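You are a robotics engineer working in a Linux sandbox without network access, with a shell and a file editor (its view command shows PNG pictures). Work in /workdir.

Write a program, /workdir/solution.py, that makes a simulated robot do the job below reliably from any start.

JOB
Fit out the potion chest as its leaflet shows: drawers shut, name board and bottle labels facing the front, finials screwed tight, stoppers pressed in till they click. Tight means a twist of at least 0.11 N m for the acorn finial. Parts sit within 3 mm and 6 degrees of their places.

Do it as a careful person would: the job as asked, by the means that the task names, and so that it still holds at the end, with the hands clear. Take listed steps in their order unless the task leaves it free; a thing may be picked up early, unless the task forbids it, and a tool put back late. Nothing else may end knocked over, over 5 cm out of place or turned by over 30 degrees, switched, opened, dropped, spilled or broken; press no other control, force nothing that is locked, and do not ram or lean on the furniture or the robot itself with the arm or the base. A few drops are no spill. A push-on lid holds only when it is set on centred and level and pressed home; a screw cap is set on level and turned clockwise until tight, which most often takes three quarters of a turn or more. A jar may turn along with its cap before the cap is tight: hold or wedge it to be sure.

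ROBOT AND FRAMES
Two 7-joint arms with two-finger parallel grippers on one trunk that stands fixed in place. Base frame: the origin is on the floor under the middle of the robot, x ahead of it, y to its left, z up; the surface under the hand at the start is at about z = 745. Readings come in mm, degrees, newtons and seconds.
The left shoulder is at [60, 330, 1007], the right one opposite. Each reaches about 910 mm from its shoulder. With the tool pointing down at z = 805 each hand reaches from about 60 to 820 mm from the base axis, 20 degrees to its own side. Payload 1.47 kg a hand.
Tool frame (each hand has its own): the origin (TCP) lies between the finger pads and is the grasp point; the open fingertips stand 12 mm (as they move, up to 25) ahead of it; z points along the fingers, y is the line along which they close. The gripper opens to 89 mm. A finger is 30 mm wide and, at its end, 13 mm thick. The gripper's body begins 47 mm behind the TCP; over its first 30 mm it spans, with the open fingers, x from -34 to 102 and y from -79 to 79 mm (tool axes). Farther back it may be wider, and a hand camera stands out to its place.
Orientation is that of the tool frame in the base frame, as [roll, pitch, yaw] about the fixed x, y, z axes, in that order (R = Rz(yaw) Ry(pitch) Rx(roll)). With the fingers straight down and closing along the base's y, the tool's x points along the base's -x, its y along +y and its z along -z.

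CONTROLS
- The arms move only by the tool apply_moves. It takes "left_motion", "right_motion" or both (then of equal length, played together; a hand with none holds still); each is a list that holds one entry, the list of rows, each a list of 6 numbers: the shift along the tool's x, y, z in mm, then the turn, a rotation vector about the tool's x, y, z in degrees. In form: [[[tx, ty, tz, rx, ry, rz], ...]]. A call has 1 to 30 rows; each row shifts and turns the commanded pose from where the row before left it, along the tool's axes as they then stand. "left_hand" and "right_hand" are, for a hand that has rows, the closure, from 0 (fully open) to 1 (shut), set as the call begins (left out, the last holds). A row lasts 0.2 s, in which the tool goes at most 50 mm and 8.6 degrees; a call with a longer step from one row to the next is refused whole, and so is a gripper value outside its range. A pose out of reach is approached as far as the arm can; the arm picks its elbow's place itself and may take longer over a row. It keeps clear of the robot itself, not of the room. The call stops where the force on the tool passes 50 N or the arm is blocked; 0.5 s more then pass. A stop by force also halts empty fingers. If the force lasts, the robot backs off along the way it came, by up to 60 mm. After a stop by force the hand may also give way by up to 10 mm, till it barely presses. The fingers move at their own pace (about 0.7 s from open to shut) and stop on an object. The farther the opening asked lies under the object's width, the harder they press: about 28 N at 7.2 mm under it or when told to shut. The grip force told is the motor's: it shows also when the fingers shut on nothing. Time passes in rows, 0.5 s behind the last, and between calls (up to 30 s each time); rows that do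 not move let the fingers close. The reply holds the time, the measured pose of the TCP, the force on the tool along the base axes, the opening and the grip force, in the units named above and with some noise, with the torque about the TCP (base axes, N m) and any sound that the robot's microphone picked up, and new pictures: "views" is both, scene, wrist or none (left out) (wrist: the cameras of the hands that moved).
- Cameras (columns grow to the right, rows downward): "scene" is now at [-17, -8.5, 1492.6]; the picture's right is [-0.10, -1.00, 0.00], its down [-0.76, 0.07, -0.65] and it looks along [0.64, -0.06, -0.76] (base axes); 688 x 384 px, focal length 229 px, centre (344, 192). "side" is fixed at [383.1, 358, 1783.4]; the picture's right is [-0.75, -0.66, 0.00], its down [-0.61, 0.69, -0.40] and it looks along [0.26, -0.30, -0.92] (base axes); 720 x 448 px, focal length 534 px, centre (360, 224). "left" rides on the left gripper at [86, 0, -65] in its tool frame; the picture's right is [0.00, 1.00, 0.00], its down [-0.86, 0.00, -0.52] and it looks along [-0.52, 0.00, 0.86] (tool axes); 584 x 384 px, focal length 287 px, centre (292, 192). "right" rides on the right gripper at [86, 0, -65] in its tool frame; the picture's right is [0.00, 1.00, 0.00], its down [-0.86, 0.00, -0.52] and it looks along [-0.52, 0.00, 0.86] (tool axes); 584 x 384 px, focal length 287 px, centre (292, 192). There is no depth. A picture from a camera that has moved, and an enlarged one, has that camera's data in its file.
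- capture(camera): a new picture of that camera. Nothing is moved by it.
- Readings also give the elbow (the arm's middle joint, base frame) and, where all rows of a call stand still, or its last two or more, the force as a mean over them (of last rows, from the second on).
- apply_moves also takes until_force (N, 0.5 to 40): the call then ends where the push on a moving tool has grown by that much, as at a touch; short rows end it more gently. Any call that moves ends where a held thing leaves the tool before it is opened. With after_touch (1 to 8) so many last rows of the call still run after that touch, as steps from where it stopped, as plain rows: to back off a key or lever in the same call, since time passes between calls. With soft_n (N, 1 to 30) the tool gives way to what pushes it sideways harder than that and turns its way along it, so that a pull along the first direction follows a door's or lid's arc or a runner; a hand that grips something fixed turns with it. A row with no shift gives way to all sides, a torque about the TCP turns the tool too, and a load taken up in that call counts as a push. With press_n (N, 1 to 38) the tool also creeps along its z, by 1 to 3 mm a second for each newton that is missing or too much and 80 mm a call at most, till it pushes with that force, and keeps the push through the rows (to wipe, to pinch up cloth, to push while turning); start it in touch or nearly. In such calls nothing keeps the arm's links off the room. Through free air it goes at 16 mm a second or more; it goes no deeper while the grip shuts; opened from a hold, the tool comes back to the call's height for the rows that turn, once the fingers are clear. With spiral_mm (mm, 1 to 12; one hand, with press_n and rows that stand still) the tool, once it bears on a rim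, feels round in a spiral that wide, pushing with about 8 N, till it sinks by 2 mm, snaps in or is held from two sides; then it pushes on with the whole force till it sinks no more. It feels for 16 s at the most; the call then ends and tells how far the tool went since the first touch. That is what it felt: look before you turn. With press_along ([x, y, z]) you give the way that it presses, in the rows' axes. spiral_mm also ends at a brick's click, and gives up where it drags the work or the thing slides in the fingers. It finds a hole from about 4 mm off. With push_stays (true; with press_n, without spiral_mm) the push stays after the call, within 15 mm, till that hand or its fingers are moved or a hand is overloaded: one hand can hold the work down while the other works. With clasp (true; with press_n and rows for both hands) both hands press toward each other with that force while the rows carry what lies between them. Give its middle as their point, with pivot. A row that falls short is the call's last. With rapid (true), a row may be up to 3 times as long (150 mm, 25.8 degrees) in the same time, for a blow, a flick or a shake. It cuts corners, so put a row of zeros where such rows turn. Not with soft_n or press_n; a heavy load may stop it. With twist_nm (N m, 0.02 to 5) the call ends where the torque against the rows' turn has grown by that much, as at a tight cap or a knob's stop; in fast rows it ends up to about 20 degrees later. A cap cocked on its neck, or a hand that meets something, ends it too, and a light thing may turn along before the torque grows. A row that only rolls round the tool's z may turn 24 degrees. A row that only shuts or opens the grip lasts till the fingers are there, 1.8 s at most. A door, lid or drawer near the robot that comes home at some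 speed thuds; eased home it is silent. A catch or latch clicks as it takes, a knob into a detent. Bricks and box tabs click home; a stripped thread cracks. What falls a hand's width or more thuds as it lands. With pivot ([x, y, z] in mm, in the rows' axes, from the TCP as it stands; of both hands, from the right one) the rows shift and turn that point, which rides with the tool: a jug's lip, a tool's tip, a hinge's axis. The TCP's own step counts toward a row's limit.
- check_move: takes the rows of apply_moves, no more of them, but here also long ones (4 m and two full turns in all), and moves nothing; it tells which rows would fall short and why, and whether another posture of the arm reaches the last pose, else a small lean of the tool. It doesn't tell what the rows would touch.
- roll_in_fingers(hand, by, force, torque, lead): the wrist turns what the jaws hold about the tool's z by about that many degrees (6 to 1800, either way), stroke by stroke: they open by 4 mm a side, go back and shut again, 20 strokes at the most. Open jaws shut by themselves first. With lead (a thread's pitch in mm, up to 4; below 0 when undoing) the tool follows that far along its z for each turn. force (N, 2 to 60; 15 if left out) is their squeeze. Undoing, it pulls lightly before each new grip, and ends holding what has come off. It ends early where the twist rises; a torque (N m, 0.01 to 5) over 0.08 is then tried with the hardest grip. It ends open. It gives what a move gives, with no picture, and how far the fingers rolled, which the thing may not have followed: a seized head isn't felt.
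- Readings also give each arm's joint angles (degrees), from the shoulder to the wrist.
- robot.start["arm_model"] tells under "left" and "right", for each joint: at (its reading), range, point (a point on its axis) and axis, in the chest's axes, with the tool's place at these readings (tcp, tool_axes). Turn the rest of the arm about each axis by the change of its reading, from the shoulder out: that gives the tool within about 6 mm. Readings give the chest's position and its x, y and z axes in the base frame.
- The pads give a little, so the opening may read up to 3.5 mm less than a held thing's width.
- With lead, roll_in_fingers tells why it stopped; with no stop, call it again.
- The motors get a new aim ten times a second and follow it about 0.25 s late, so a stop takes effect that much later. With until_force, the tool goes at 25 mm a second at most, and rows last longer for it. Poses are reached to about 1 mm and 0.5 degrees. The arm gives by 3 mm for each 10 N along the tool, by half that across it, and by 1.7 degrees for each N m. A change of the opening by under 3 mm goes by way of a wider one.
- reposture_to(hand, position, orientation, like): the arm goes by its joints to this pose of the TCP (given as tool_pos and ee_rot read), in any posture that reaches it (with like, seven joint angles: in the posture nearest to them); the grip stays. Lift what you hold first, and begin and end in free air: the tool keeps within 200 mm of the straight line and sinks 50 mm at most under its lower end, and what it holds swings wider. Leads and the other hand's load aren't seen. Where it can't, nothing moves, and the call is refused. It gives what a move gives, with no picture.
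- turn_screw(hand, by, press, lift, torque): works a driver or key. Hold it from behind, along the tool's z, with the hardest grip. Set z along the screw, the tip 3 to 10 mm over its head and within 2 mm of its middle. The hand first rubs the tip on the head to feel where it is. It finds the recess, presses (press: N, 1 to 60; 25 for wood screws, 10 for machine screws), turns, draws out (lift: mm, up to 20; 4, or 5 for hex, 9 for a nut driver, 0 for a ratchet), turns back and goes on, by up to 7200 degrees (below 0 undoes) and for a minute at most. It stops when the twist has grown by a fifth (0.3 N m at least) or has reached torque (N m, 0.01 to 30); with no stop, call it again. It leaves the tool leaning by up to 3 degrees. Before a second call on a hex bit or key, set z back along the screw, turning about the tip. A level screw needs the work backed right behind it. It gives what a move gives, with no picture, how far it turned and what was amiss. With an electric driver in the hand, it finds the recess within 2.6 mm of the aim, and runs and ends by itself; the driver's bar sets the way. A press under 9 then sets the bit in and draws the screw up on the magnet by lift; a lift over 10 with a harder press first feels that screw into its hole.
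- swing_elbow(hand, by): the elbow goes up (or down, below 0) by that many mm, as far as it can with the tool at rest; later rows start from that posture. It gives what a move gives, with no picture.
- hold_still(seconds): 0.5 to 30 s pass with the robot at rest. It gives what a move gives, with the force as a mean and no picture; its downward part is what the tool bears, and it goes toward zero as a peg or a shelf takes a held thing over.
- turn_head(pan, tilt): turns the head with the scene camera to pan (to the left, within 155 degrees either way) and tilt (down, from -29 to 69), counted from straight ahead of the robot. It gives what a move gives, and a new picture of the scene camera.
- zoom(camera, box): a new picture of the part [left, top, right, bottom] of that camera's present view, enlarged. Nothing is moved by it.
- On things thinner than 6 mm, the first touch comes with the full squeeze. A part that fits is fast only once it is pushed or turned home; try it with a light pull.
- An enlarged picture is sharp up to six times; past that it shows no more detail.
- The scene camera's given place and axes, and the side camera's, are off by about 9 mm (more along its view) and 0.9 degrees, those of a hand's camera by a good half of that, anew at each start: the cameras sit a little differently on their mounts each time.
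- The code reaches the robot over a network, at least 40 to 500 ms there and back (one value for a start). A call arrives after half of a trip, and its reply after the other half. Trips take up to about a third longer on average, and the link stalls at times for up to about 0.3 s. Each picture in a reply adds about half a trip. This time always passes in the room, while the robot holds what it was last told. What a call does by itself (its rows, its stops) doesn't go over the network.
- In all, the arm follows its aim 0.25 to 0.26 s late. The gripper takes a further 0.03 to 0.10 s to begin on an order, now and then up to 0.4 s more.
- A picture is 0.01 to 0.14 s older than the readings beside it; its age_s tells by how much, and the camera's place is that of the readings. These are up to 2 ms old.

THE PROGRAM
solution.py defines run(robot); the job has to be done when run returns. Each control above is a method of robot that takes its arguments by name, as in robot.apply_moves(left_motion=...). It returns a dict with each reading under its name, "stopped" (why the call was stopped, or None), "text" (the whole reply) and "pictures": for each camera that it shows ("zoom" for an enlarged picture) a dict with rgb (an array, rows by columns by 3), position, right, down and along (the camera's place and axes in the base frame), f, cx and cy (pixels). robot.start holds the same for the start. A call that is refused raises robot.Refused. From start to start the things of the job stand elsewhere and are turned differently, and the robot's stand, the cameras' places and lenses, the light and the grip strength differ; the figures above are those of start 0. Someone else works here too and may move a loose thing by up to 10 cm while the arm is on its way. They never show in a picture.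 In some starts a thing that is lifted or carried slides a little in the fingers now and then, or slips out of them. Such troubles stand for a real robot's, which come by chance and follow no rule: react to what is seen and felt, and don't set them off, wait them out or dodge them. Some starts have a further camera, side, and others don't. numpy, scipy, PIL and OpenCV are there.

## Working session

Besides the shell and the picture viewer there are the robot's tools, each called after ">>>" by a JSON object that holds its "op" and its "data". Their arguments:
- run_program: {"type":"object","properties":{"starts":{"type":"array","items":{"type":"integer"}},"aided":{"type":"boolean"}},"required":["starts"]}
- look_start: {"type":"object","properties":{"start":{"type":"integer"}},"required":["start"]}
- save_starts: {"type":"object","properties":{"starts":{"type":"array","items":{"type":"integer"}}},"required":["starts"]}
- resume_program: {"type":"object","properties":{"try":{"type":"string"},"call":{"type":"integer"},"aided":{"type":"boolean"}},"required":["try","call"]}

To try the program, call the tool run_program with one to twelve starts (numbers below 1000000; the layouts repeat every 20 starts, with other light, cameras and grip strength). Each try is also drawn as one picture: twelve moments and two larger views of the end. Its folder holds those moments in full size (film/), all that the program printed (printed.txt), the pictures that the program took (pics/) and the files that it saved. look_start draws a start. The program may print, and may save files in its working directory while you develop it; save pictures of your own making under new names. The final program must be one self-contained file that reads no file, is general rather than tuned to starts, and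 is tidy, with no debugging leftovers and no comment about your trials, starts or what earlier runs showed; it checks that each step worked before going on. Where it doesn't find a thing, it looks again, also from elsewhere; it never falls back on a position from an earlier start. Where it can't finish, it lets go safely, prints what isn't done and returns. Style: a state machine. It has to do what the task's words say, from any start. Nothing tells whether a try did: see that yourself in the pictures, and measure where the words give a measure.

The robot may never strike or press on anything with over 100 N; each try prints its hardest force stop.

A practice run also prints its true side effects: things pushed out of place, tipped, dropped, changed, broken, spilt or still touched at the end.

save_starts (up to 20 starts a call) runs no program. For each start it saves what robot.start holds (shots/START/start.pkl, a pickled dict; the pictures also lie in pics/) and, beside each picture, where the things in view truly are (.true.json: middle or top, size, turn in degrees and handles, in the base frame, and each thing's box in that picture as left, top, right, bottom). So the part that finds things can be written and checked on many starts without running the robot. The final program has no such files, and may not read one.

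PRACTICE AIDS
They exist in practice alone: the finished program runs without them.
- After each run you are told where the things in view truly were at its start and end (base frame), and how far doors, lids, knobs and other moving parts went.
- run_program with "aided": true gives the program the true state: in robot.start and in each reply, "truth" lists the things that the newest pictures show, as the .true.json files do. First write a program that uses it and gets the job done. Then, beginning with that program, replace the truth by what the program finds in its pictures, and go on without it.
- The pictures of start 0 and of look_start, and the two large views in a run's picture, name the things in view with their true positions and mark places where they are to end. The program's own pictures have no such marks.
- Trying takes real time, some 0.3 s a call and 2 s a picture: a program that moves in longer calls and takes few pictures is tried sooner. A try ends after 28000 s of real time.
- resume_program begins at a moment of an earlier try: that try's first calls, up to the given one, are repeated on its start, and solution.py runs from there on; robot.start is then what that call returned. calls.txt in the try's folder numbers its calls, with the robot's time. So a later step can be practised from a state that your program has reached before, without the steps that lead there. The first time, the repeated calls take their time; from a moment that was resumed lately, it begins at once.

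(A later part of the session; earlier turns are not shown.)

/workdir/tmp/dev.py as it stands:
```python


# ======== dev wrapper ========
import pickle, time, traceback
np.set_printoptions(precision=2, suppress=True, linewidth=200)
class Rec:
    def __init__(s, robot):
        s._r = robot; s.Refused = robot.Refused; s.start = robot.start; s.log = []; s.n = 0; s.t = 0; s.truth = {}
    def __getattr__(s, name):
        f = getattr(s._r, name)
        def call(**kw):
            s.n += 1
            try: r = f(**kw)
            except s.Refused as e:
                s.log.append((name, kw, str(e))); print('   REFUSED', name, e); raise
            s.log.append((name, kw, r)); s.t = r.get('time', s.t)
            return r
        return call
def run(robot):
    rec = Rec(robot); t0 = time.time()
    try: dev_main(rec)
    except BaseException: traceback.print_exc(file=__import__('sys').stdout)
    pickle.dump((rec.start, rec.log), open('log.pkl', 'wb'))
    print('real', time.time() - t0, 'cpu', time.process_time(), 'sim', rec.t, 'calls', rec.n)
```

```bash
cd /workdir; ls; wc -l src/*.py; cat build.sh; cat src/a_head.py src/b_colours.py src/c_models.py
```

```text
__pycache__
build.sh
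pics
runs
shots
solution.py
src
start0
tmp
  179 src/a_head.py
   59 src/b_colours.py
  117 src/c_models.py
  255 src/d_vision.py
  154 src/e_hand.py
   74 src/f_parts.py
  130 src/g_scene.py
   74 src/h_paths.py
 1042 total
#!/bin/bash
# build.sh final | dev [main file]
cd /workdir
cat src/[a-y]_*.py > solution.py
if [ "$1" != final ]; then cat tmp/dev.py ${2:-tmp/devmain.py} >> solution.py; fi
python -m py_compile solution.py && wc -l solution.py
"""Fits out the potion chest as its leaflet shows.

The order is the leaflet's: drawers, name board, finials, bottles, stoppers.
Things are found by fitting models of them to the hand cameras' pictures, and
a state machine (class Job) takes each part from where it lies to its place.

Lengths are in mm, angles in degrees, forces in N.  A pose is a 4 x 4 matrix.
The chest's axes are x to the right, y to the back and z up, seen from its
front; every part has the same axes when it sits in its place.
"""
from dataclasses import dataclass, field
from enum import Enum, auto
from functools import cached_property, lru_cache
from itertools import product

import cv2
import numpy as np
from scipy.spatial import ConvexHull
from scipy.spatial.transform import Rotation


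# ------------------------------------------------------------------ geometry

def pose(place=(0, 0, 0), turn=(0, 0, 0)):
    """The pose with this origin and this rotation vector."""
    matrix = np.eye(4)
    matrix[:3, :3] = cv2.Rodrigues(np.radians(np.array(turn, float)))[0]
    matrix[:3, 3] = place
    return matrix


def upright(place, yaw=0.0):
    return pose(place, (0, 0, yaw))


def framed(place, axes):
    """The pose with this origin and these x, y and z axes."""
    matrix = pose(place)
    matrix[:3, :3] = Rotation.from_matrix(np.transpose(axes)).as_matrix()
    return matrix


def inverse(matrix):
    return np.linalg.inv(matrix)


def apply(matrix, points):
    return np.asarray(points, float) @ matrix[:3, :3].T + matrix[:3, 3]


def rotation_of(matrix):
    return np.degrees(cv2.Rodrigues(np.array(matrix[:3, :3]))[0].ravel())


def yaw_of(matrix):
    return np.degrees(np.arctan2(matrix[1, 0], matrix[0, 0]))


def tilt_of(matrix):
    """The angle between a pose's z and its parent's."""
    return np.degrees(np.arccos(np.clip(matrix[2, 2], -1, 1)))


def wrap(angle):
    return (angle + 180) % 360 - 180


def length(vector):
    return float(np.linalg.norm(vector))


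def unit(vectors):
    return vectors / np.maximum(np.linalg.norm(vectors, axis=-1, keepdims=True), 1e-9)


def nudged(matrix, shift, turn=(0, 0, 0)):
    """The pose shifted, and turned about its own origin, in its parent's axes."""
    result = pose(turn=turn) @ matrix
    result[:3, 3] = matrix[:3, 3] + shift
    return result


def raised(matrix, height):
    return nudged(matrix, (0, 0, height))


def difference(first, last):
    """The shift and the turn, in the parent's axes, that take one pose to another."""
    return last[:3, 3] - first[:3, 3], rotation_of(last @ inverse(first))


def between(first, last, step, turn):
    """Poses from after the first to the last, at most a step and a turn apart."""
    shift, angle = difference(first, last)
    count = max(1, int(np.ceil(max(length(shift) / step, length(angle) / turn))))
    return [nudged(first, shift * i / count, angle * i / count) for i in range(1, count + 1)]


def box(x0, x1, y0, y1, z0, z1):
    return np.array(list(product((x0, x1), (y0, y1), (z0, z1))), float)


def oval(half_x, half_y, corners=32):
    angles = np.arange(corners) * 2 * np.pi / corners
    return np.c_[half_x * np.cos(angles), half_y * np.sin(angles)]


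def rounded_square(half, radius):
    arc = radius * oval(1, 1, 12)[:4] + half - radius
    return np.vstack([arc * signs for signs in product((1, -1), repeat=2)])


def loft(outline, *levels):
    """An outline repeated at each (scale, height)."""
    return np.vstack([np.c_[outline * scale, np.full(len(outline), z)] for scale, z in levels])


def lathe(*levels):
    """A round body through each (radius, height)."""
    return loft(oval(1, 1), *levels)


class Shape:
    """A thing's model: convex pieces, each given as (colour, corner points)."""

    def __init__(self, pieces, spacing=1.5):
        self.colours = [COLOUR_INDEX[colour] for colour, _ in pieces]
        self.corners = np.vstack([points for _, points in pieces])
        self.low, self.high = self.corners.min(0), self.corners.max(0)
        self.middle = (self.low + self.high) / 2
        self.radius = np.linalg.norm(self.corners - self.middle, axis=1).max()
        self.hulls = [ConvexHull(points) for _, points in pieces]
        self.planes = [np.unique(np.round(hull.equations, 5), axis=0) for hull in self.hulls]
        self.balls = [(hull.points.mean(0), np.linalg.norm(hull.points - hull.points.mean(0), axis=1).max())
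                      for hull in self.hulls]
        self.spacing = spacing

    @cached_property
    def edges(self):
        """Rows of a point on an edge, the edge's direction and the normals of its two faces."""
        rows = []
        for hull in self.hulls:
            normals = hull.equations[:, :3]
            for face, neighbours in enumerate(hull.neighbors):
                for opposite, other in enumerate(neighbours):
                    if other > face and normals[face] @ normals[other] < 0.9999:
                        start, end = hull.points[np.delete(hull.simplices[face], opposite)]
                        count = round(length(end - start) / self.spacing)
                        rows += [(start + (end - start) * (i + 0.5) / count, unit(end - start),
                                  normals[face], normals[other]) for i in range(count)]
        return np.array(rows)

    @cached_property
    def cloud(self):
        """Points all over the surface, for checking clearances."""
        points, gap = [], 2 * self.spacing
        for hull in self.hulls:
            for triangle in hull.points[hull.simplices]:
                count = int(np.linalg.norm(triangle - np.roll(triangle, 1, 0), axis=1).max() / gap) + 1
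                i, j = np.triu_indices(count + 1)
                points.append(np.c_[i, j - i, count - j] / count @ triangle)
        points = np.vstack(points)
        return points[np.unique(np.floor(points / gap), axis=0, return_index=True)[1]]

    def cast(self, where, origin, rays):
        """For unit rays from an origin: the distance, colour and normal of what each hits first."""
        origin, rays = apply(inverse(where), origin), rays @ where[:3, :3]
        depth, colour, normal = np.full(len(rays), np.inf), np.full(len(rays), -1), np.zeros((len(rays), 3))
        for planes, (centre, radius), paint in zip(self.planes, self.balls, self.colours):
            towards = centre - origin
            near = np.flatnonzero(towards @ towards - (rays @ towards) ** 2 < radius ** 2)
            slope = rays[near] @ planes[:, :3].T + 1e-12
            crossing = -(planes[:, :3] @ origin + planes[:, 3]) / slope
            entries = np.where(slope < 0, crossing, -np.inf)
            entry = entries.max(1, initial=0.0)
            hit = (entry < np.where(slope > 0, crossing, np.inf).min(1)) & (entry < depth[near])
            depth[near[hit]], colour[near[hit]] = entry[hit], paint
            normal[near[hit]] = planes[entries[hit].argmax(1), :3]
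        return depth, colour, normal


# ------------------------------------------------------------------- colours

# Each material's shades, as hue, saturation and log brightness, each followed by its
# spread, in a picture that is balanced so that the project board shows as BOARD_RGB.
BOARD_RGB = np.array([190.0, 158.0, 104.0])
COLOURS = {
    "board": [(38, 1.5, 0.44, 0.03, 0.05, 0.14), (38, 1.5, 0.46, 0.03, -0.03, 0.14),
              (37, 1.5, 0.47, 0.03, -0.23, 0.23)],
    "grey": [(55, 4.4, 0.09, 0.03, -0.13, 0.14), (48, 1.5, 0.10, 0.03, -0.14, 0.14)],
    "black": [(52, 6.4, 0.23, 0.05, -1.29, 0.24), (44, 1.5, 0.38, 0.06, -1.53, 0.14),
              (40, 1.5, 0.24, 0.04, -1.64, 0.35)],
    "wood": [(32, 1.5, 0.55, 0.06, -0.35, 0.15), (34, 1.5, 0.44, 0.05, -0.53, 0.18),
             (34, 1.5, 0.52, 0.03, -0.64, 0.14), (32, 1.5, 0.58, 0.08, -0.76, 0.25)],
    "green": [(80, 1.5, 0.37, 0.03, -0.82, 0.14), (73, 4.7, 0.41, 0.03, -1.12, 0.16),
              (76, 4.5, 0.46, 0.04, -1.70, 0.52)],
    "cream": [(43, 1.9, 0.32, 0.03, 0.04, 0.18), (39, 1.7, 0.37, 0.03, -0.27, 0.17),
              (38, 1.5, 0.45, 0.04, -0.67, 0.33)],
    "pink": [(3, 2.0, 0.39, 0.03, -0.10, 0.27), (11, 3.6, 0.53, 0.03, -0.61, 0.15),
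             (9, 3.8, 0.58, 0.03, -0.98, 0.23)],
    "blue": [(213, 1.5, 0.35, 0.05, -0.39, 0.25), (216, 1.5, 0.37, 0.10, -1.39, 0.44),
             (214, 1.5, 0.18, 0.06, -1.43, 0.32), (276, 68.8, 0.10, 0.03, -1.55, 0.28)],
    "gold": [(40, 1.5, 0.78, 0.05, -0.04, 0.25), (37, 1.5, 0.88, 0.04, -0.41, 0.15)],
    "purple": [(292, 5.7, 0.36, 0.07, -0.69, 0.21), (350, 13.5, 0.30, 0.03, -0.87, 0.25),
               (313, 12.5, 0.33, 0.06, -0.88, 0.23), (16, 7.5, 0.38, 0.04, -0.92, 0.31)],
    "teal": [(166, 2.8, 0.51, 0.07, -0.57, 0.22), (154, 6.3, 0.39, 0.05, -0.74, 0.25),
             (113, 21.3, 0.27, 0.03, -0.91, 0.20), (68, 15.6, 0.34, 0.04, -0.95, 0.27)],
    "orange": [(25, 2.0, 0.74, 0.08, -0.21, 0.26), (25, 1.5, 0.79, 0.03, -0.44, 0.23)],
    "red": [(7, 4.0, 0.59, 0.10, -0.28, 0.23), (3, 2.4, 0.66, 0.06, -0.37, 0.22),
            (12, 3.7, 0.69, 0.03, -0.62, 0.16), (20, 4.2, 0.63, 0.04, -0.63, 0.23)],
    "cork": [(25, 1.5, 0.47, 0.06, -0.55, 0.14), (25, 1.5, 0.54, 0.05, -0.77, 0.15),
             (26, 1.5, 0.64, 0.04, -1.10, 0.22)],
}
COLOUR_INDEX = {name: index for index, name in enumerate(COLOURS)}
COLOUR_STEP = 3
COLOUR_LEVELS = 256 // COLOUR_STEP + 1


def hue_saturation_brightness(rgb):
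    hsv = cv2.cvtColor(np.float32(rgb).reshape(1, -1, 3), cv2.COLOR_RGB2HSV)[0]
    return hsv[:, 0], hsv[:, 1], np.log((hsv[:, 2] + 1) / BOARD_RGB[0])


@lru_cache(maxsize=None)
def colour_table():
    """For each cell of the RGB cube, the probability of each material."""
    cells = (np.indices((COLOUR_LEVELS,) * 3).reshape(3, -1).T + 0.5) * COLOUR_STEP
    hue, saturation, brightness = hue_saturation_brightness(cells)
    grain = np.float32(1.5 / cells.max(1))
    table = np.zeros((len(cells), len(COLOURS)), np.float32)
    for column, shades in zip(table.T, COLOURS.values()):
        for mean_h, spread_h, mean_s, spread_s, mean_b, spread_b in shades:
            spread_h = np.minimum(np.hypot(spread_h, 50 * grain / (saturation + 0.02)), 130)
            spread_s = np.hypot(spread_s, grain)
            distance = ((wrap(hue - mean_h) / spread_h) ** 2 + ((saturation - mean_s) / spread_s) ** 2
                        + ((brightness - mean_b) / spread_b) ** 2)
            column += (1 + distance / 8) ** -5.5 / (spread_h * spread_s * spread_b * len(shades))
    return table / (table.sum(1, keepdims=True) + 1e-4)


# ------------------------------------------------------------------- the kit

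BOARD_HALF = np.array([310.0, 170.0])
BOARD_THICKNESS = 9.0
BAY_FLOOR, BAY_FRONT, BAY_PITCH = 16.4, -45.0, 66.25
CHEST_TOP, SOCKET_FLOOR, SOCKET_Y = 76.9, 64.0, -13.15
POST_X, POST_Y, POST_TOP, SLOT_FLOOR = 95.5, 39.0, 189.5, 148.4
STUD_X, STUD_TOP = 97.5, 201.0
DRAWER_HALF = np.array([27.85, 42.8])
KNOB_LENGTH, KNOB_HEIGHT = 15.3, 12.5
BOTTLE_HEIGHT, PLUG_LENGTH = 70.0, 10.0

# For each bottle: its outline, its label's half width and its socket's x.
BOTTLES = {
    "purple": (rounded_square(13.43, 2.6), 9.7, -75.0),
    "teal": (oval(15.46, 15.46, 48), 9.7, -25.0),
    "orange": (oval(17.13, 17.13, 6), 7.3, 25.0),
    "red": (oval(17.9, 12.2, 48), 9.7, 75.0),
}


def chest_shape():
    ceiling = 55.2
    pieces = [("green", box(-108, 108, -47.1, 50.9, 64.1, CHEST_TOP)),
              ("wood", box(-106, 106, BAY_FRONT, 49.4, ceiling, 64.1)),
              ("green", box(-106, 106, 43, 49.4, BAY_FLOOR, ceiling)),
              ("green", box(-106, 106, BAY_FRONT, 49.4, 9, BAY_FLOOR)),
              ("green", np.vstack([box(-110, 110, -49, 50.9, 0, 6.5), box(-107.5, 107.5, -46.5, 49.9, 0, 9.5)]))]
    for side in (-1, 1):
        pieces += [("green", points * (side, 1, 1)) for points in (
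            box(28.65, 37.6, BAY_FRONT, 43, BAY_FLOOR, ceiling), box(94.9, 106, BAY_FRONT, 43, BAY_FLOOR, ceiling),
            box(85, 106, 30, 47.9, CHEST_TOP, SLOT_FLOOR), box(90, 106, 30, 47.9, SLOT_FLOOR, POST_TOP),
            box(85, 90, 30, 36, SLOT_FLOOR, POST_TOP), box(85, 90, 41.9, 47.9, SLOT_FLOOR, POST_TOP))]
        pieces.append(("gold", lathe((2.9, POST_TOP), (2.9, STUD_TOP - 1), (2, STUD_TOP)) + (side * STUD_X, POST_Y, 0)))
    for outline, _, x in BOTTLES.values():
        mouth = outline + 0.95 * unit(outline)
        pieces.append(("wood", loft(mouth, (1, CHEST_TOP - 0.1), (1, CHEST_TOP + 0.02)) + (x, SOCKET_Y, 0)))
    return Shape(pieces, spacing=3.0)


def drawer_shape(colour):
    x, y = DRAWER_HALF
    pieces = [(colour, box(-x, x, -y, 5.6 - y, 0, 38)),
              (colour, np.vstack([box(-x, x, y - 7, y - 4, 0, 38), box(1.5 - x, x - 1.5, y - 7, y, 1.5, 36.5)])),
              (colour, box(-x, 3.8 - x, 5.6 - y, y - 7, 0, 38)), (colour, box(x - 3.8, x, 5.6 - y, y - 7, 0, 38)),
              (colour, box(3.8 - x, x - 3.8, 5.6 - y, y - 7, 0, 1)),
              ("wood", box(3.8 - x, x - 3.8, 5.6 - y, y - 7, 1, 3.5))]
    on_front = pose((0, -y, KNOB_HEIGHT), (90, 0, 0))
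    pieces += [("gold", apply(on_front, lathe((3.3, 0), (3.3, 10)))),
               ("gold", apply(on_front, lathe((7.2, 10), (7.2, 14), (5.1, KNOB_LENGTH))))]
    return Shape(pieces, spacing=2.0)


def name_board_shape():
    arch = loft(oval(69.7, 17.8, 40)[:21] + (0, 40), (1, -2.4), (1, 2.4))[:, [0, 2, 1]]
    return Shape([("black", box(-89, 89, -2.4, 2.4, 0, 40)), ("black", arch),
                  ("cream", box(-70.1, 70.1, -2.5, -2.3, 6, 37.5))], spacing=2.0)


def bottle_shape(colour):
    outline, half, _ = BOTTLES[colour]
    front = outline[outline[:, 1] < -0.5 * outline[:, 1].max()]
    front = front[np.argsort(front[:, 0])]
    across = np.linspace(-half, half, 7)
    label = np.c_[across, np.interp(across, *front.T)]
    label = np.vstack([label - (0, 0.15), label[[0, -1]] + (0, 0.3)])
    return Shape([(colour, loft(outline, (1, 0), (1, 47.1), (0.8, 50))), (colour, lathe((11.25, 50), (8.1, 57.7))),
                  (colour, lathe((8.1, 57.7), (9.8, BOTTLE_HEIGHT))), ("cream", loft(label, (1, 21.4), (1, 42.6))),
                  ("black", lathe((6.9, BOTTLE_HEIGHT - 0.1), (6.9, BOTTLE_HEIGHT + 0.02)))])


def finial_shape():
    return Shape([("gold", lathe((10.5, 0), (12.3, 2), (13, 5), (13, 13.5))),
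                  ("gold", lathe((12.3, 13.5), (12, 18.5), (10.4, 24), (7, 29), (1.5, 33)))])


def stopper_shape():
    return Shape([("cork", lathe((10.5, PLUG_LENGTH), (10.5, 23), (8, 26.5))),
                  ("wood", lathe((5.5, 0), (6.5, 1.5), (6.5, PLUG_LENGTH)))])


def board_shape():
    x, y = BOARD_HALF
    return Shape([("board", box(-x, x, -y, y, -BOARD_THICKNESS, 0))], spacing=6.0)


def fixture_shapes():
    """In the project board's axes: the stoppers' rack, the name board's stand and the room that the leaflet takes."""
    rack = Shape([("wood", box(30, 250, -152, -118, 0, 12))], spacing=2.0)
    stand = Shape([("wood", box(-210, -90, 120, 132, 0, 12)), ("wood", box(-210, -90, 138, 150, 0, 12))], spacing=2.0)
    leaflet = Shape([("grey", np.vstack([box(-480, 40, 200, 420, -9, 0), box(-480, 40, 290, 330, 0, 260)]))], spacing=6.0)
    return rack, stand, leaflet


def fingertip_reach(opening):
    """How far the fingertips stand ahead of the TCP; the finger links swing on an arc."""
    return np.sqrt(55 ** 2 - (opening / 2 - 9) ** 2) - 30.04


def gripper_boxes(opening):
    """The gripper as boxes (x0, x1, y0, y1, z0, z1) in the tool's axes, the fingers first."""
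    inner, tip = opening / 2, fingertip_reach(opening)
    one_side = [(-15, 15, inner, inner + 13, tip - 32, tip), (-18, 18, inner, inner + 22, tip - 50, tip - 32),
                (-20, 20, inner, inner + 35, tip - 70, tip - 50)]
    boxes = [(x0, x1, *sorted((side * y0, side * y1)), z0, z1)
             for x0, x1, y0, y1, z0, z1 in one_side for side in (1, -1)]
    return np.array(boxes + [(-34, 34, -50, 50, -77, -47), (-42, 42, -58, 58, -150, -77), (-50, 50, -50, 50, -300, -150),
                             (60, 106, -22, 22, -100, -45), (34, 106, -15, 15, -165, -100)], float)


@lru_cache(maxsize=None)
def finger_shape(opening):
    """The fingers as the hand's own camera sees them."""
    grown = gripper_boxes(opening)[:6] + (-1, 1, -0.3, 0.3, -1, 1)
    return Shape([("black", box(*limits)) for limits in grown])
```

```bash
cd /workdir; cat src/d_vision.py src/e_hand.py
```

```text
# -------------------------------------------------------------------- vision

@dataclass(eq=False)
class Eye:
    """What is learnt about a camera: how it sits off its nominal mount, its lens and its colour balance."""
    mount: np.ndarray = field(default_factory=pose)
    lens: float = 1.0
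    gain: np.ndarray = None


@dataclass(eq=False)
class Body:
    """A modelled thing and where it is believed to be."""
    shape: Shape
    where: np.ndarray = None

    @property
    def middle(self):
        return apply(self.where, self.shape.middle)


class View:
    """One picture, with the bodies (the hand's fingers) that hide part of it."""

    def __init__(self, picture, eye, blinds=()):
        self.eye, self.blinds = eye, list(blinds)
        self.nominal = framed(picture["position"], [picture["right"], picture["down"], picture["along"]])
        self.focal, self.centre = picture["f"], np.array([picture["cx"], picture["cy"]])
        self.size = np.array(picture["rgb"].shape[1::-1])
        self.raw = cv2.GaussianBlur(np.float32(picture["rgb"]), (0, 0), 0.7)
        if eye.gain is None:
            eye.gain = self.balance()
        self.image = self.raw * np.float32(eye.gain)
        cells = self.image * np.minimum(1, 255 / (self.image.max(2, keepdims=True) + 1e-3)) // COLOUR_STEP
        self.cells = np.int32(cells) @ np.int32([COLOUR_LEVELS ** 2, COLOUR_LEVELS, 1])

    def balance(self):
        """The gains that give the project board, the largest bright tan area, its nominal colour."""
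        pixels = self.raw[::2, ::2].reshape(-1, 3)
        hue, saturation, brightness = hue_saturation_brightness(pixels)
        tan = (hue > 22) & (hue < 62) & (saturation > 0.28) & (saturation < 0.68)
        if tan.sum() < 200:
            return np.ones(3)
        logs = np.log(pixels[tan] + 1)
        mode = np.median(logs[brightness[tan] > np.percentile(brightness[tan], 70)], axis=0)
        for _ in range(5):
            gaps = logs - mode
            near = (np.ptp(gaps, axis=1) < 0.1) & (np.abs(gaps.mean(1)) < 0.2)
            mode = logs[near].mean(0) if near.any() else mode
        return BOARD_RGB / np.exp(mode)

    @property
    def camera(self):
        return self.nominal @ self.eye.mount

    def project(self, points):
        local = apply(inverse(self.camera), points)
        return self.centre + self.focal * self.eye.lens * local[..., :2] / np.maximum(local[..., 2:], 1)

    def rays(self, pixels):
        flat = (pixels - self.centre) / (self.focal * self.eye.lens)
        return unit(np.concatenate([flat, np.ones_like(flat[..., :1])], -1)) @ self.camera[:3, :3].T

    def on_level(self, pixels, height):
        """Where the pixels' rays meet the level plane at this height."""
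        origin, rays = self.camera[:3, 3], self.rays(pixels)
        return origin + rays * (height - origin[2]) / np.minimum(rays[..., 2:], -1e-3)

    def scale(self, point):
        """Pixels for each mm at a point."""
        return self.focal / max(apply(inverse(self.camera), point)[2], 30)

    def shows(self, pixels, margin=2):
        return ((pixels > margin) & (pixels < self.size - margin)).all(-1)

    def cells_at(self, pixels):
        spots = np.clip(pixels, 0, self.size - 1).astype(int)
        return self.cells[spots[..., 1], spots[..., 0]]

    def hidden_behind(self, rays, others):
        """How far each ray gets before it meets a finger or one of the other bodies."""
        depth, origin = np.full(len(rays), np.inf), self.camera[:3, 3]
        for body in self.blinds + list(others):
            towards = body.middle - origin
            if (towards @ towards - (rays @ towards) ** 2 < body.shape.radius ** 2).any():
                depth = np.minimum(depth, body.shape.cast(body.where, origin, rays)[0])
        return depth


GROUND = [COLOUR_INDEX[name] for name in ("board", "grey")]


def compare(shape, poses, view, others=(), reach=0.0):
    """Slides the shape's image at each pose over the picture, by up to reach.

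    Gives for each pose: how well its colours agree (-1 to 1), the share of it
    that is in sight, and the level shift (x, y, z) at which they agree best.
    """
    middle = np.mean([apply(where, shape.middle) for where in poses], axis=0)
    cell = shape.radius / 20
    inner, slide = 27, int(reach / cell)
    step, centre = cell * view.scale(middle), view.project(middle)
    count = np.arange(-inner - slide, inner + slide + 1)
    grid = centre + step * np.stack(np.meshgrid(count, count), -1)
    origin, rays = view.camera[:3, 3], view.rays(grid)
    blocked = view.hidden_behind(rays.reshape(-1, 3), others).reshape(len(count), -1)
    in_sight = np.float32(view.shows(grid, 0) & (blocked > length(middle - origin)))
    chances = colour_table()[view.cells_at(grid)]
    own = sorted(set(shape.colours))
    against = 0.3 + 0.7 * chances[..., sorted(set(own + GROUND))].sum(-1)
    evidence = {colour: (2 * chances[..., colour] - against) * in_sight for colour in own}
    spill = -chances[..., shape.colours[0]] * in_sight
    core = rays[slide:len(count) - slide, slide:len(count) - slide].reshape(-1, 3)
    results = []
    for where in poses:
        drawn = shape.cast(where, origin, core)[1].reshape(2 * inner + 1, -1)
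        mask = np.float32(drawn >= 0)
        layers = [(evidence[colour], np.float32(drawn == colour)) for colour in own]
        layers.append((spill, cv2.dilate(mask, np.ones((7, 7))) - mask))
        total = sum(cv2.matchTemplate(layer, stencil, cv2.TM_CCORR) for layer, stencil in layers)
        row, column = np.unravel_index(total.argmax(), total.shape)
        seen = (in_sight[row:row + len(mask), column:column + len(mask)] * mask).sum()
        shift = view.on_level(centre + step * np.array([column - slide, row - slide]), middle[2]) - middle
        results.append((total[row, column] / max(seen, 0.3 * mask.sum(), 1), seen / max(mask.sum(), 1), *shift))
    return results


def match_edges(body, view, others, reach):
    """Seeks each of the body's visible edge points in the picture, up to reach pixels across the edge.

    Gives the points (in the body's axes), the directions of search, the pixels found and their weights.
    """
    origin = view.camera[:3, 3]
    points, along, first, second = body.shape.edges.transpose(1, 0, 2)
    towards = unit(apply(inverse(body.where), origin) - points)
    facing = np.array([(first * towards).sum(1), (second * towards).sum(1)])
    sharp = (first * second).sum(1) < 0.9
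    keep = (facing.prod(0) < 0) | (sharp & (facing.max(0) > 0.05))
    keep &= view.shows(view.project(apply(body.where, points)), 4)
    points, along = points[keep], along[keep]
    world = apply(body.where, points)
    pixels = view.project(world)
    tangent = unit(view.project(apply(body.where, points + 0.05 * along)) - pixels)
    across = tangent @ [[0, 1], [-1, 0]]

    # An edge shows where the model differs on its two sides and nothing stands in front.
    distance = np.linalg.norm(world - origin, axis=1)
    sides = [body.shape.cast(body.where, origin, view.rays(pixels + side * 0.6 * across)) for side in (-1, 1)]
    (depth_a, colour_a, normal_a), (depth_b, colour_b, normal_b) = sides
    slack = 1.0 + 4 / view.scale(body.middle)
    nearest, farthest = np.minimum(depth_a, depth_b), np.maximum(depth_a, depth_b)
    keep = (nearest > distance - slack) & (nearest < distance + 4 * slack)
    keep &= (colour_a != colour_b) | ((normal_a * normal_b).sum(1) < 0.9) | (farthest > nearest + 2 * slack)
    keep &= view.hidden_behind(view.rays(pixels), others) > distance - 0.5
    points, pixels, tangent, across = points[keep], pixels[keep], tangent[keep], across[keep]
    colour_a, colour_b = colour_a[keep, None], colour_b[keep, None]
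    if not len(points):
        return points, across, pixels, np.zeros(0)

    offsets = np.arange(-np.ceil(reach) - 3, np.ceil(reach) + 3.1, 0.5)
    line = pixels[:, None] + offsets[None, :, None] * across[:, None]
    profile = np.mean([cv2.remap(view.image, np.float32(line + shift * tangent[:, None] - 0.5), None, cv2.INTER_LINEAR,
                                 borderMode=cv2.BORDER_REPLICATE) for shift in (-1.2, 0, 1.2)], axis=0)
    contrast = np.linalg.norm(profile[:, 2:] - profile[:, :-2], axis=2)[:, 4:-4]
    cells = view.cells_at(line)

    def belongs(colour, other):
        chance = colour_table()[cells, np.where(colour < 0, other, colour)]
        return np.where(colour < 0, 1 - chance, chance)

    before, after = belongs(colour_a, colour_b), belongs(colour_b, colour_a)
    agreement = (before[:, :-12] + before[:, 3:-9]) * (after[:, 12:] + after[:, 9:-3]) / 4
    offsets, left, peak, right = offsets[6:-6], contrast[:, :-2], contrast[:, 1:-1], contrast[:, 2:]
    strength = np.sqrt(np.minimum(peak / 25, 1))
    merit = strength * (peak >= left) * (peak >= right) * (peak > 2) * (0.2 + agreement)
    best = np.arange(len(points)), (merit * np.exp(-(offsets / reach) ** 2)).argmax(1)
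    found = offsets[best[1]] + 0.25 * (left - right)[best] / np.minimum((left - 2 * peak + right)[best], -1e-6)
    return points, across, pixels + np.clip(found, -reach, reach)[:, None] * across, merit[best]


RESTING = (20, 20, 0.3, 0.05, 0.05, 20)
LOOSE = (20, 20, 20, 20, 20, 20)


def refine(bodies, views, others=(), slack=RESTING, axes=np.eye(4), reach=4.0, passes=4, eye=None):
    """Moves the bodies, and with eye also that camera's calibration, till their edges lie on the pictures'.

    slack tells how far each may shift along and turn about the given axes, and reach how far
    off (mm) they may be.  Gives for each body the share of its edge points that were found in place.
    """
    frame = axes[:3, :3]
    spread = np.r_[np.tile(slack, len(bodies)), (5, 5, 5, 1, 1, 1, 0.3) if eye else np.full(7, 1e-6)]
    moved = np.zeros(len(spread))
    for share in np.linspace(1, 0, passes) ** 1.5:
        rows, gaps, weights, widths, owners = [], [], [], [], []
        for (index, body), view in product(enumerate(bodies), views):
            search = np.clip(share * reach * view.scale(body.middle), 2, 30)
            rest = [other for other in (*bodies, *others) if other is not body]
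            points, across, found, weight = match_edges(body, view, rest, search)
            world = apply(body.where, points)
            local = apply(inverse(view.camera), world)
            flat = (across * local[:, :2]).sum(1) / local[:, 2]
            slope = view.focal * np.c_[across, -flat] / local[:, 2:]
            push = slope @ view.camera[:3, :3].T
            row = np.zeros((len(points), len(spread)))
            row[:, 6 * index:6 * index + 6] = np.c_[push @ frame, np.radians(np.cross(world - body.middle, push) @ frame)]
            row[:, -7:] = np.c_[-slope, -np.radians(np.cross(local, slope)), view.focal * flat / 100]
            rows.append(row)
            gaps.append(((view.project(world) - found) * across).sum(1))
            weights.append(weight)
            widths.append(np.full(len(points), search / 4))
            owners.append(np.full(len(points), index))
        rows, gaps, weights, widths, owners = map(np.concatenate, (rows, gaps, weights, widths, owners))
        step = np.zeros(len(spread))
        for loosen in (4, 2, 1.5, 1, 1, 1):
            trust = 0.3 * weights / (1 + ((gaps + rows @ step) / (loosen * widths)) ** 2)
            step = -np.linalg.solve(rows.T @ (rows * trust[:, None]) + np.diag(spread ** -2.0),
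                                    rows.T @ (trust * gaps) + moved / spread ** 2)
        moved += step
        for body, change in zip(bodies, step[:-7].reshape(-1, 2, 3) @ frame.T):
            middle = body.middle
            body.where = pose(middle + change[0], change[1]) @ pose(-middle) @ body.where
        if eye:
            eye.mount = eye.mount @ pose(step[-7:-4], step[-4:-1])
            eye.lens *= 1 + step[-1] / 100
    in_place = (np.abs(gaps + rows @ step) < 0.9) & (weights > 0.05)
    return [in_place[owners == index].sum() / max((owners == index).sum(), 20) for index in range(len(bodies))]


def patches(shape, view, height, others):
    """The areas of the shape's main colour that no other body explains: each one's size and its middle on a level."""
    mask = np.uint8(colour_table()[view.cells, shape.colours[0]] > 0.5)
    mask = cv2.morphologyEx(mask, cv2.MORPH_OPEN, np.ones((2, 2)))
    alike = [body for body in others if shape.colours[0] in body.shape.colours]
    mask[rows, columns] = np.isinf(view.hidden_behind(view.rays(np.c_[columns, rows] + 0.5), alike))
    _, _, stats, middles = cv2.connectedComponentsWithStats(cv2.morphologyEx(mask, cv2.MORPH_CLOSE, np.ones((5, 5))))
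    points = view.on_level(middles[1:], height)
    sizes = [area / (shape.radius * view.scale(point)) ** 2 for area, point in zip(stats[1:, cv2.CC_STAT_AREA], points)]
    return [(size, point) for size, point in zip(sizes, points) if 0.08 < size < 10]


def judge(shape, poses, views, others, reach):
    """The best of the poses by the colours in all the views: its agreement, its share in sight and the pose, shifted."""
    middle = apply(poses[0], shape.middle)
    views = [view for view in views if view.shows(view.project(middle), -shape.radius * view.scale(middle) / 2)]
    if not views:
        return 0.0, 0.0, poses[0]
    results = np.array([compare(shape, poses, view, others, reach) for view in views])
    weights = results[..., 1].mean(1) * [view.scale(middle) for view in views] + 1e-6
    means = np.average(results, axis=0, weights=weights)
    best = means[:, 0].argmax()
    return means[best, 0], results[:, best, 1].max(), nudged(poses[best], means[best, 2:])


# ---------------------------------------------------------------------- arms

FULL_OPENING = 88.9
WRIST_LIMIT = 166
SWINGS = (0, 35, -35, 65, -65)


class Trouble(Exception):
    """A step did not go as planned."""


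def pointing_down(place, yaw, lean=0.0):
    """A tool pose with the camera towards yaw; a lean tips the gripper's body towards the camera's side."""
    return upright(place, yaw) @ pose(turn=(0, lean, 0)) @ pose(turn=(180, 0, 0))


class Hand:
    """One arm with its gripper and camera, and the part that it holds."""

    def __init__(self, robot, side):
        self.robot, self.side, self.sign = robot, side, 1 if side == "right" else -1
        self.eye, self.load, self.hold, self.held_width = Eye(), None, None, 0.0
        self.read(robot.start)
        self.aim = self.tool
        self.camera = inverse(self.tool) @ self.view(robot.start).nominal

        model = robot.start["arm_model"][side]
        trunk = framed(robot.start["chest position"], robot.start["chest axes"])
        self.rest, self.rest_joints = trunk @ framed(model["tcp"], model["tool_axes"]), np.array(model["at"])
        self.limits = np.array(model["range"]).T
        self.points, self.axes = apply(trunk, model["point"]), unit(model["axis"] @ trunk[:3, :3].T)
        self.shoulder = self.points[0]
        self.twists = np.zeros((7, 4, 4))
        self.twists[:, :3, :3] = np.cross(np.eye(3), self.axes[:, None])
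        self.twists[:, :3, 3] = np.cross(self.points, self.axes)

    def chain(self, joints):
        """The tool's pose at these joint angles, and a point on and the direction of each joint's axis."""
        angles = np.radians(joints - self.rest_joints)[:, None, None]
        links = np.eye(4) + np.sin(angles) * self.twists + (1 - np.cos(angles)) * self.twists @ self.twists
        for index in range(1, 7):
            links[index] = links[index - 1] @ links[index]
        points, axes = (np.einsum("nij,nj->ni", links[:, :3, :3], rows) for rows in (self.points, self.axes))
        return links[6] @ self.rest, points + links[:, :3, 3], axes

    def bearing(self, point):
        return np.degrees(np.arctan2(point[1] - self.shoulder[1], point[0] - self.shoulder[0]))

    def solve(self, tool, swing):
        """The joint angles that reach a pose with the third joint at swing, or None."""
        joints = np.array([self.sign * self.bearing(tool[:3, 3]) - swing / 2, 15, swing, 100, 0, 65, 0])
        joints[6] = self.sign * rotation_of(inverse(self.chain(joints)[0]) @ tool)[2]
        free = [0, 1, 3, 4, 5, 6]
        for _ in range(18):
            now, points, axes = self.chain(joints)
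            error = np.concatenate(difference(now, tool))
            if np.abs(error).max() < 0.2:
                joints[6] = wrap(joints[6])
                return joints
            slopes = np.c_[np.radians(np.cross(axes, now[:3, 3] - points)), axes][free]
            step = np.linalg.solve(slopes @ slopes.T + 0.002 * np.eye(6), slopes @ error)
            joints[free] += step * min(1, 20 / np.abs(step).max())
        return None

    def stretch(self, tool):
        """About how far from the shoulder the wrist is when the tool has this pose."""
        flange = apply(tool, (0, 0, -247)) - self.shoulder
        along = flange @ tool[:3, 2]
        return np.hypot(along, length(flange - along * tool[:3, 2]) - 76)

    def posture(self, tool, stretch=638):
        """Easy joint angles for a pose, with the elbow high and swung outwards no more than needed, or None."""
        if self.stretch(tool) > stretch:
            return None
        for swing in SWINGS:
            joints = self.solve(tool, swing)
            if joints is None or abs(joints[6]) > WRIST_LIMIT or swing * joints[1] < 0:
                continue
            within = ((joints > self.limits[0] + 5) & (joints < self.limits[1] - 5)).all()
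            if within and self.chain(joints)[1][3, 2] > self.shoulder[2] + 40:
                return joints
        return None

    def read(self, reply):
        side = self.side
        self.reply, self.stopped = reply, reply.get("stopped") or ""
        turn = Rotation.from_euler("xyz", reply[f"{side}_ee_rot"], degrees=True)
        self.tool = pose(reply[f"{side}_tool_pos"], turn.as_rotvec(degrees=True))
        self.joints, self.opening = np.array(reply[f"{side}_joint angles"]), reply[f"{side}_grip_width"]
        self.force = np.array(reply[f"{side}_wrist_force"])
        if self.load:
            self.load.where = self.tool @ self.hold
            if self.opening < 0.6 * self.held_width or "held" in self.stopped:
                self.load.seen = False
                name, self.load = self.load.name, None
                raise Trouble(f"the {name} slipped out of the fingers")

    def view(self, reply):
        return View(reply["pictures"][self.side], self.eye, [Body(finger_shape(round(self.opening)), self.tool)])

    def look(self):
        return self.view(self.robot.capture(camera=self.side))

    def reposture(self, tool, joints):
        angles = Rotation.from_matrix(tool[:3, :3]).as_euler("xyz", degrees=True)
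        reply = self.robot.reposture_to(hand=self.side, position=tool[:3, 3].tolist(), orientation=angles.tolist(),
                                        like=joints.tolist())
        self.aim = tool
        self.read(reply)
        if length(self.tool[:3, 3] - tool[:3, 3]) > 8:
            self.aim = self.tool
            raise Trouble(f"the {self.side} arm was stopped on its way")

    def move(self, goal, step=20.0, turn=4.0, opening=None, wait=0, **options):
        """Moves the tool straight to the goal; gives False where it was stopped short."""
        poses = [self.aim] + between(self.aim, goal, step, turn)
        steps = [inverse(first) @ last for first, last in zip(poses, poses[1:])]
        rows = [[*change[:3, 3].tolist(), *rotation_of(change).tolist()] for change in steps] + [[0] * 6] * wait
        if opening is not None:
            options[f"{self.side}_hand"] = float(np.clip(1 - opening / FULL_OPENING, 0, 1))
        for first in range(0, len(rows), 30):
            reply = self.robot.apply_moves(**{f"{self.side}_motion": [rows[first:first + 30]]}, **options)
            self.aim = goal
            self.read(reply)
            if self.stopped:
                self.aim = self.tool
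                return False
        return True

    def shift(self, offset, **options):
        return self.move(nudged(self.aim, offset), **options)

    def settle(self, goal, tolerance=0.35):
        """Brings the tool to the goal more exactly than one move does, by correcting what its readings show."""
        self.move(goal, step=10)
        for attempt in range(14):
            shift, turn = difference(self.tool, goal)
            if np.abs(shift).max() < tolerance + 0.02 * attempt:
                return
            self.move(nudged(self.aim, 0.6 * shift, 0.3 * turn))
        if length(shift) > 3:
            raise Trouble(f"the {self.side} hand does not get to its place")

    def open(self, opening):
        self.load = None
        self.move(self.aim, opening=opening, wait=2)

    def shut(self):
        self.move(self.aim, opening=0, wait=3)

    def take(self, body):
        self.load, self.hold, self.held_width = body, inverse(self.tool) @ body.where, self.opening
```

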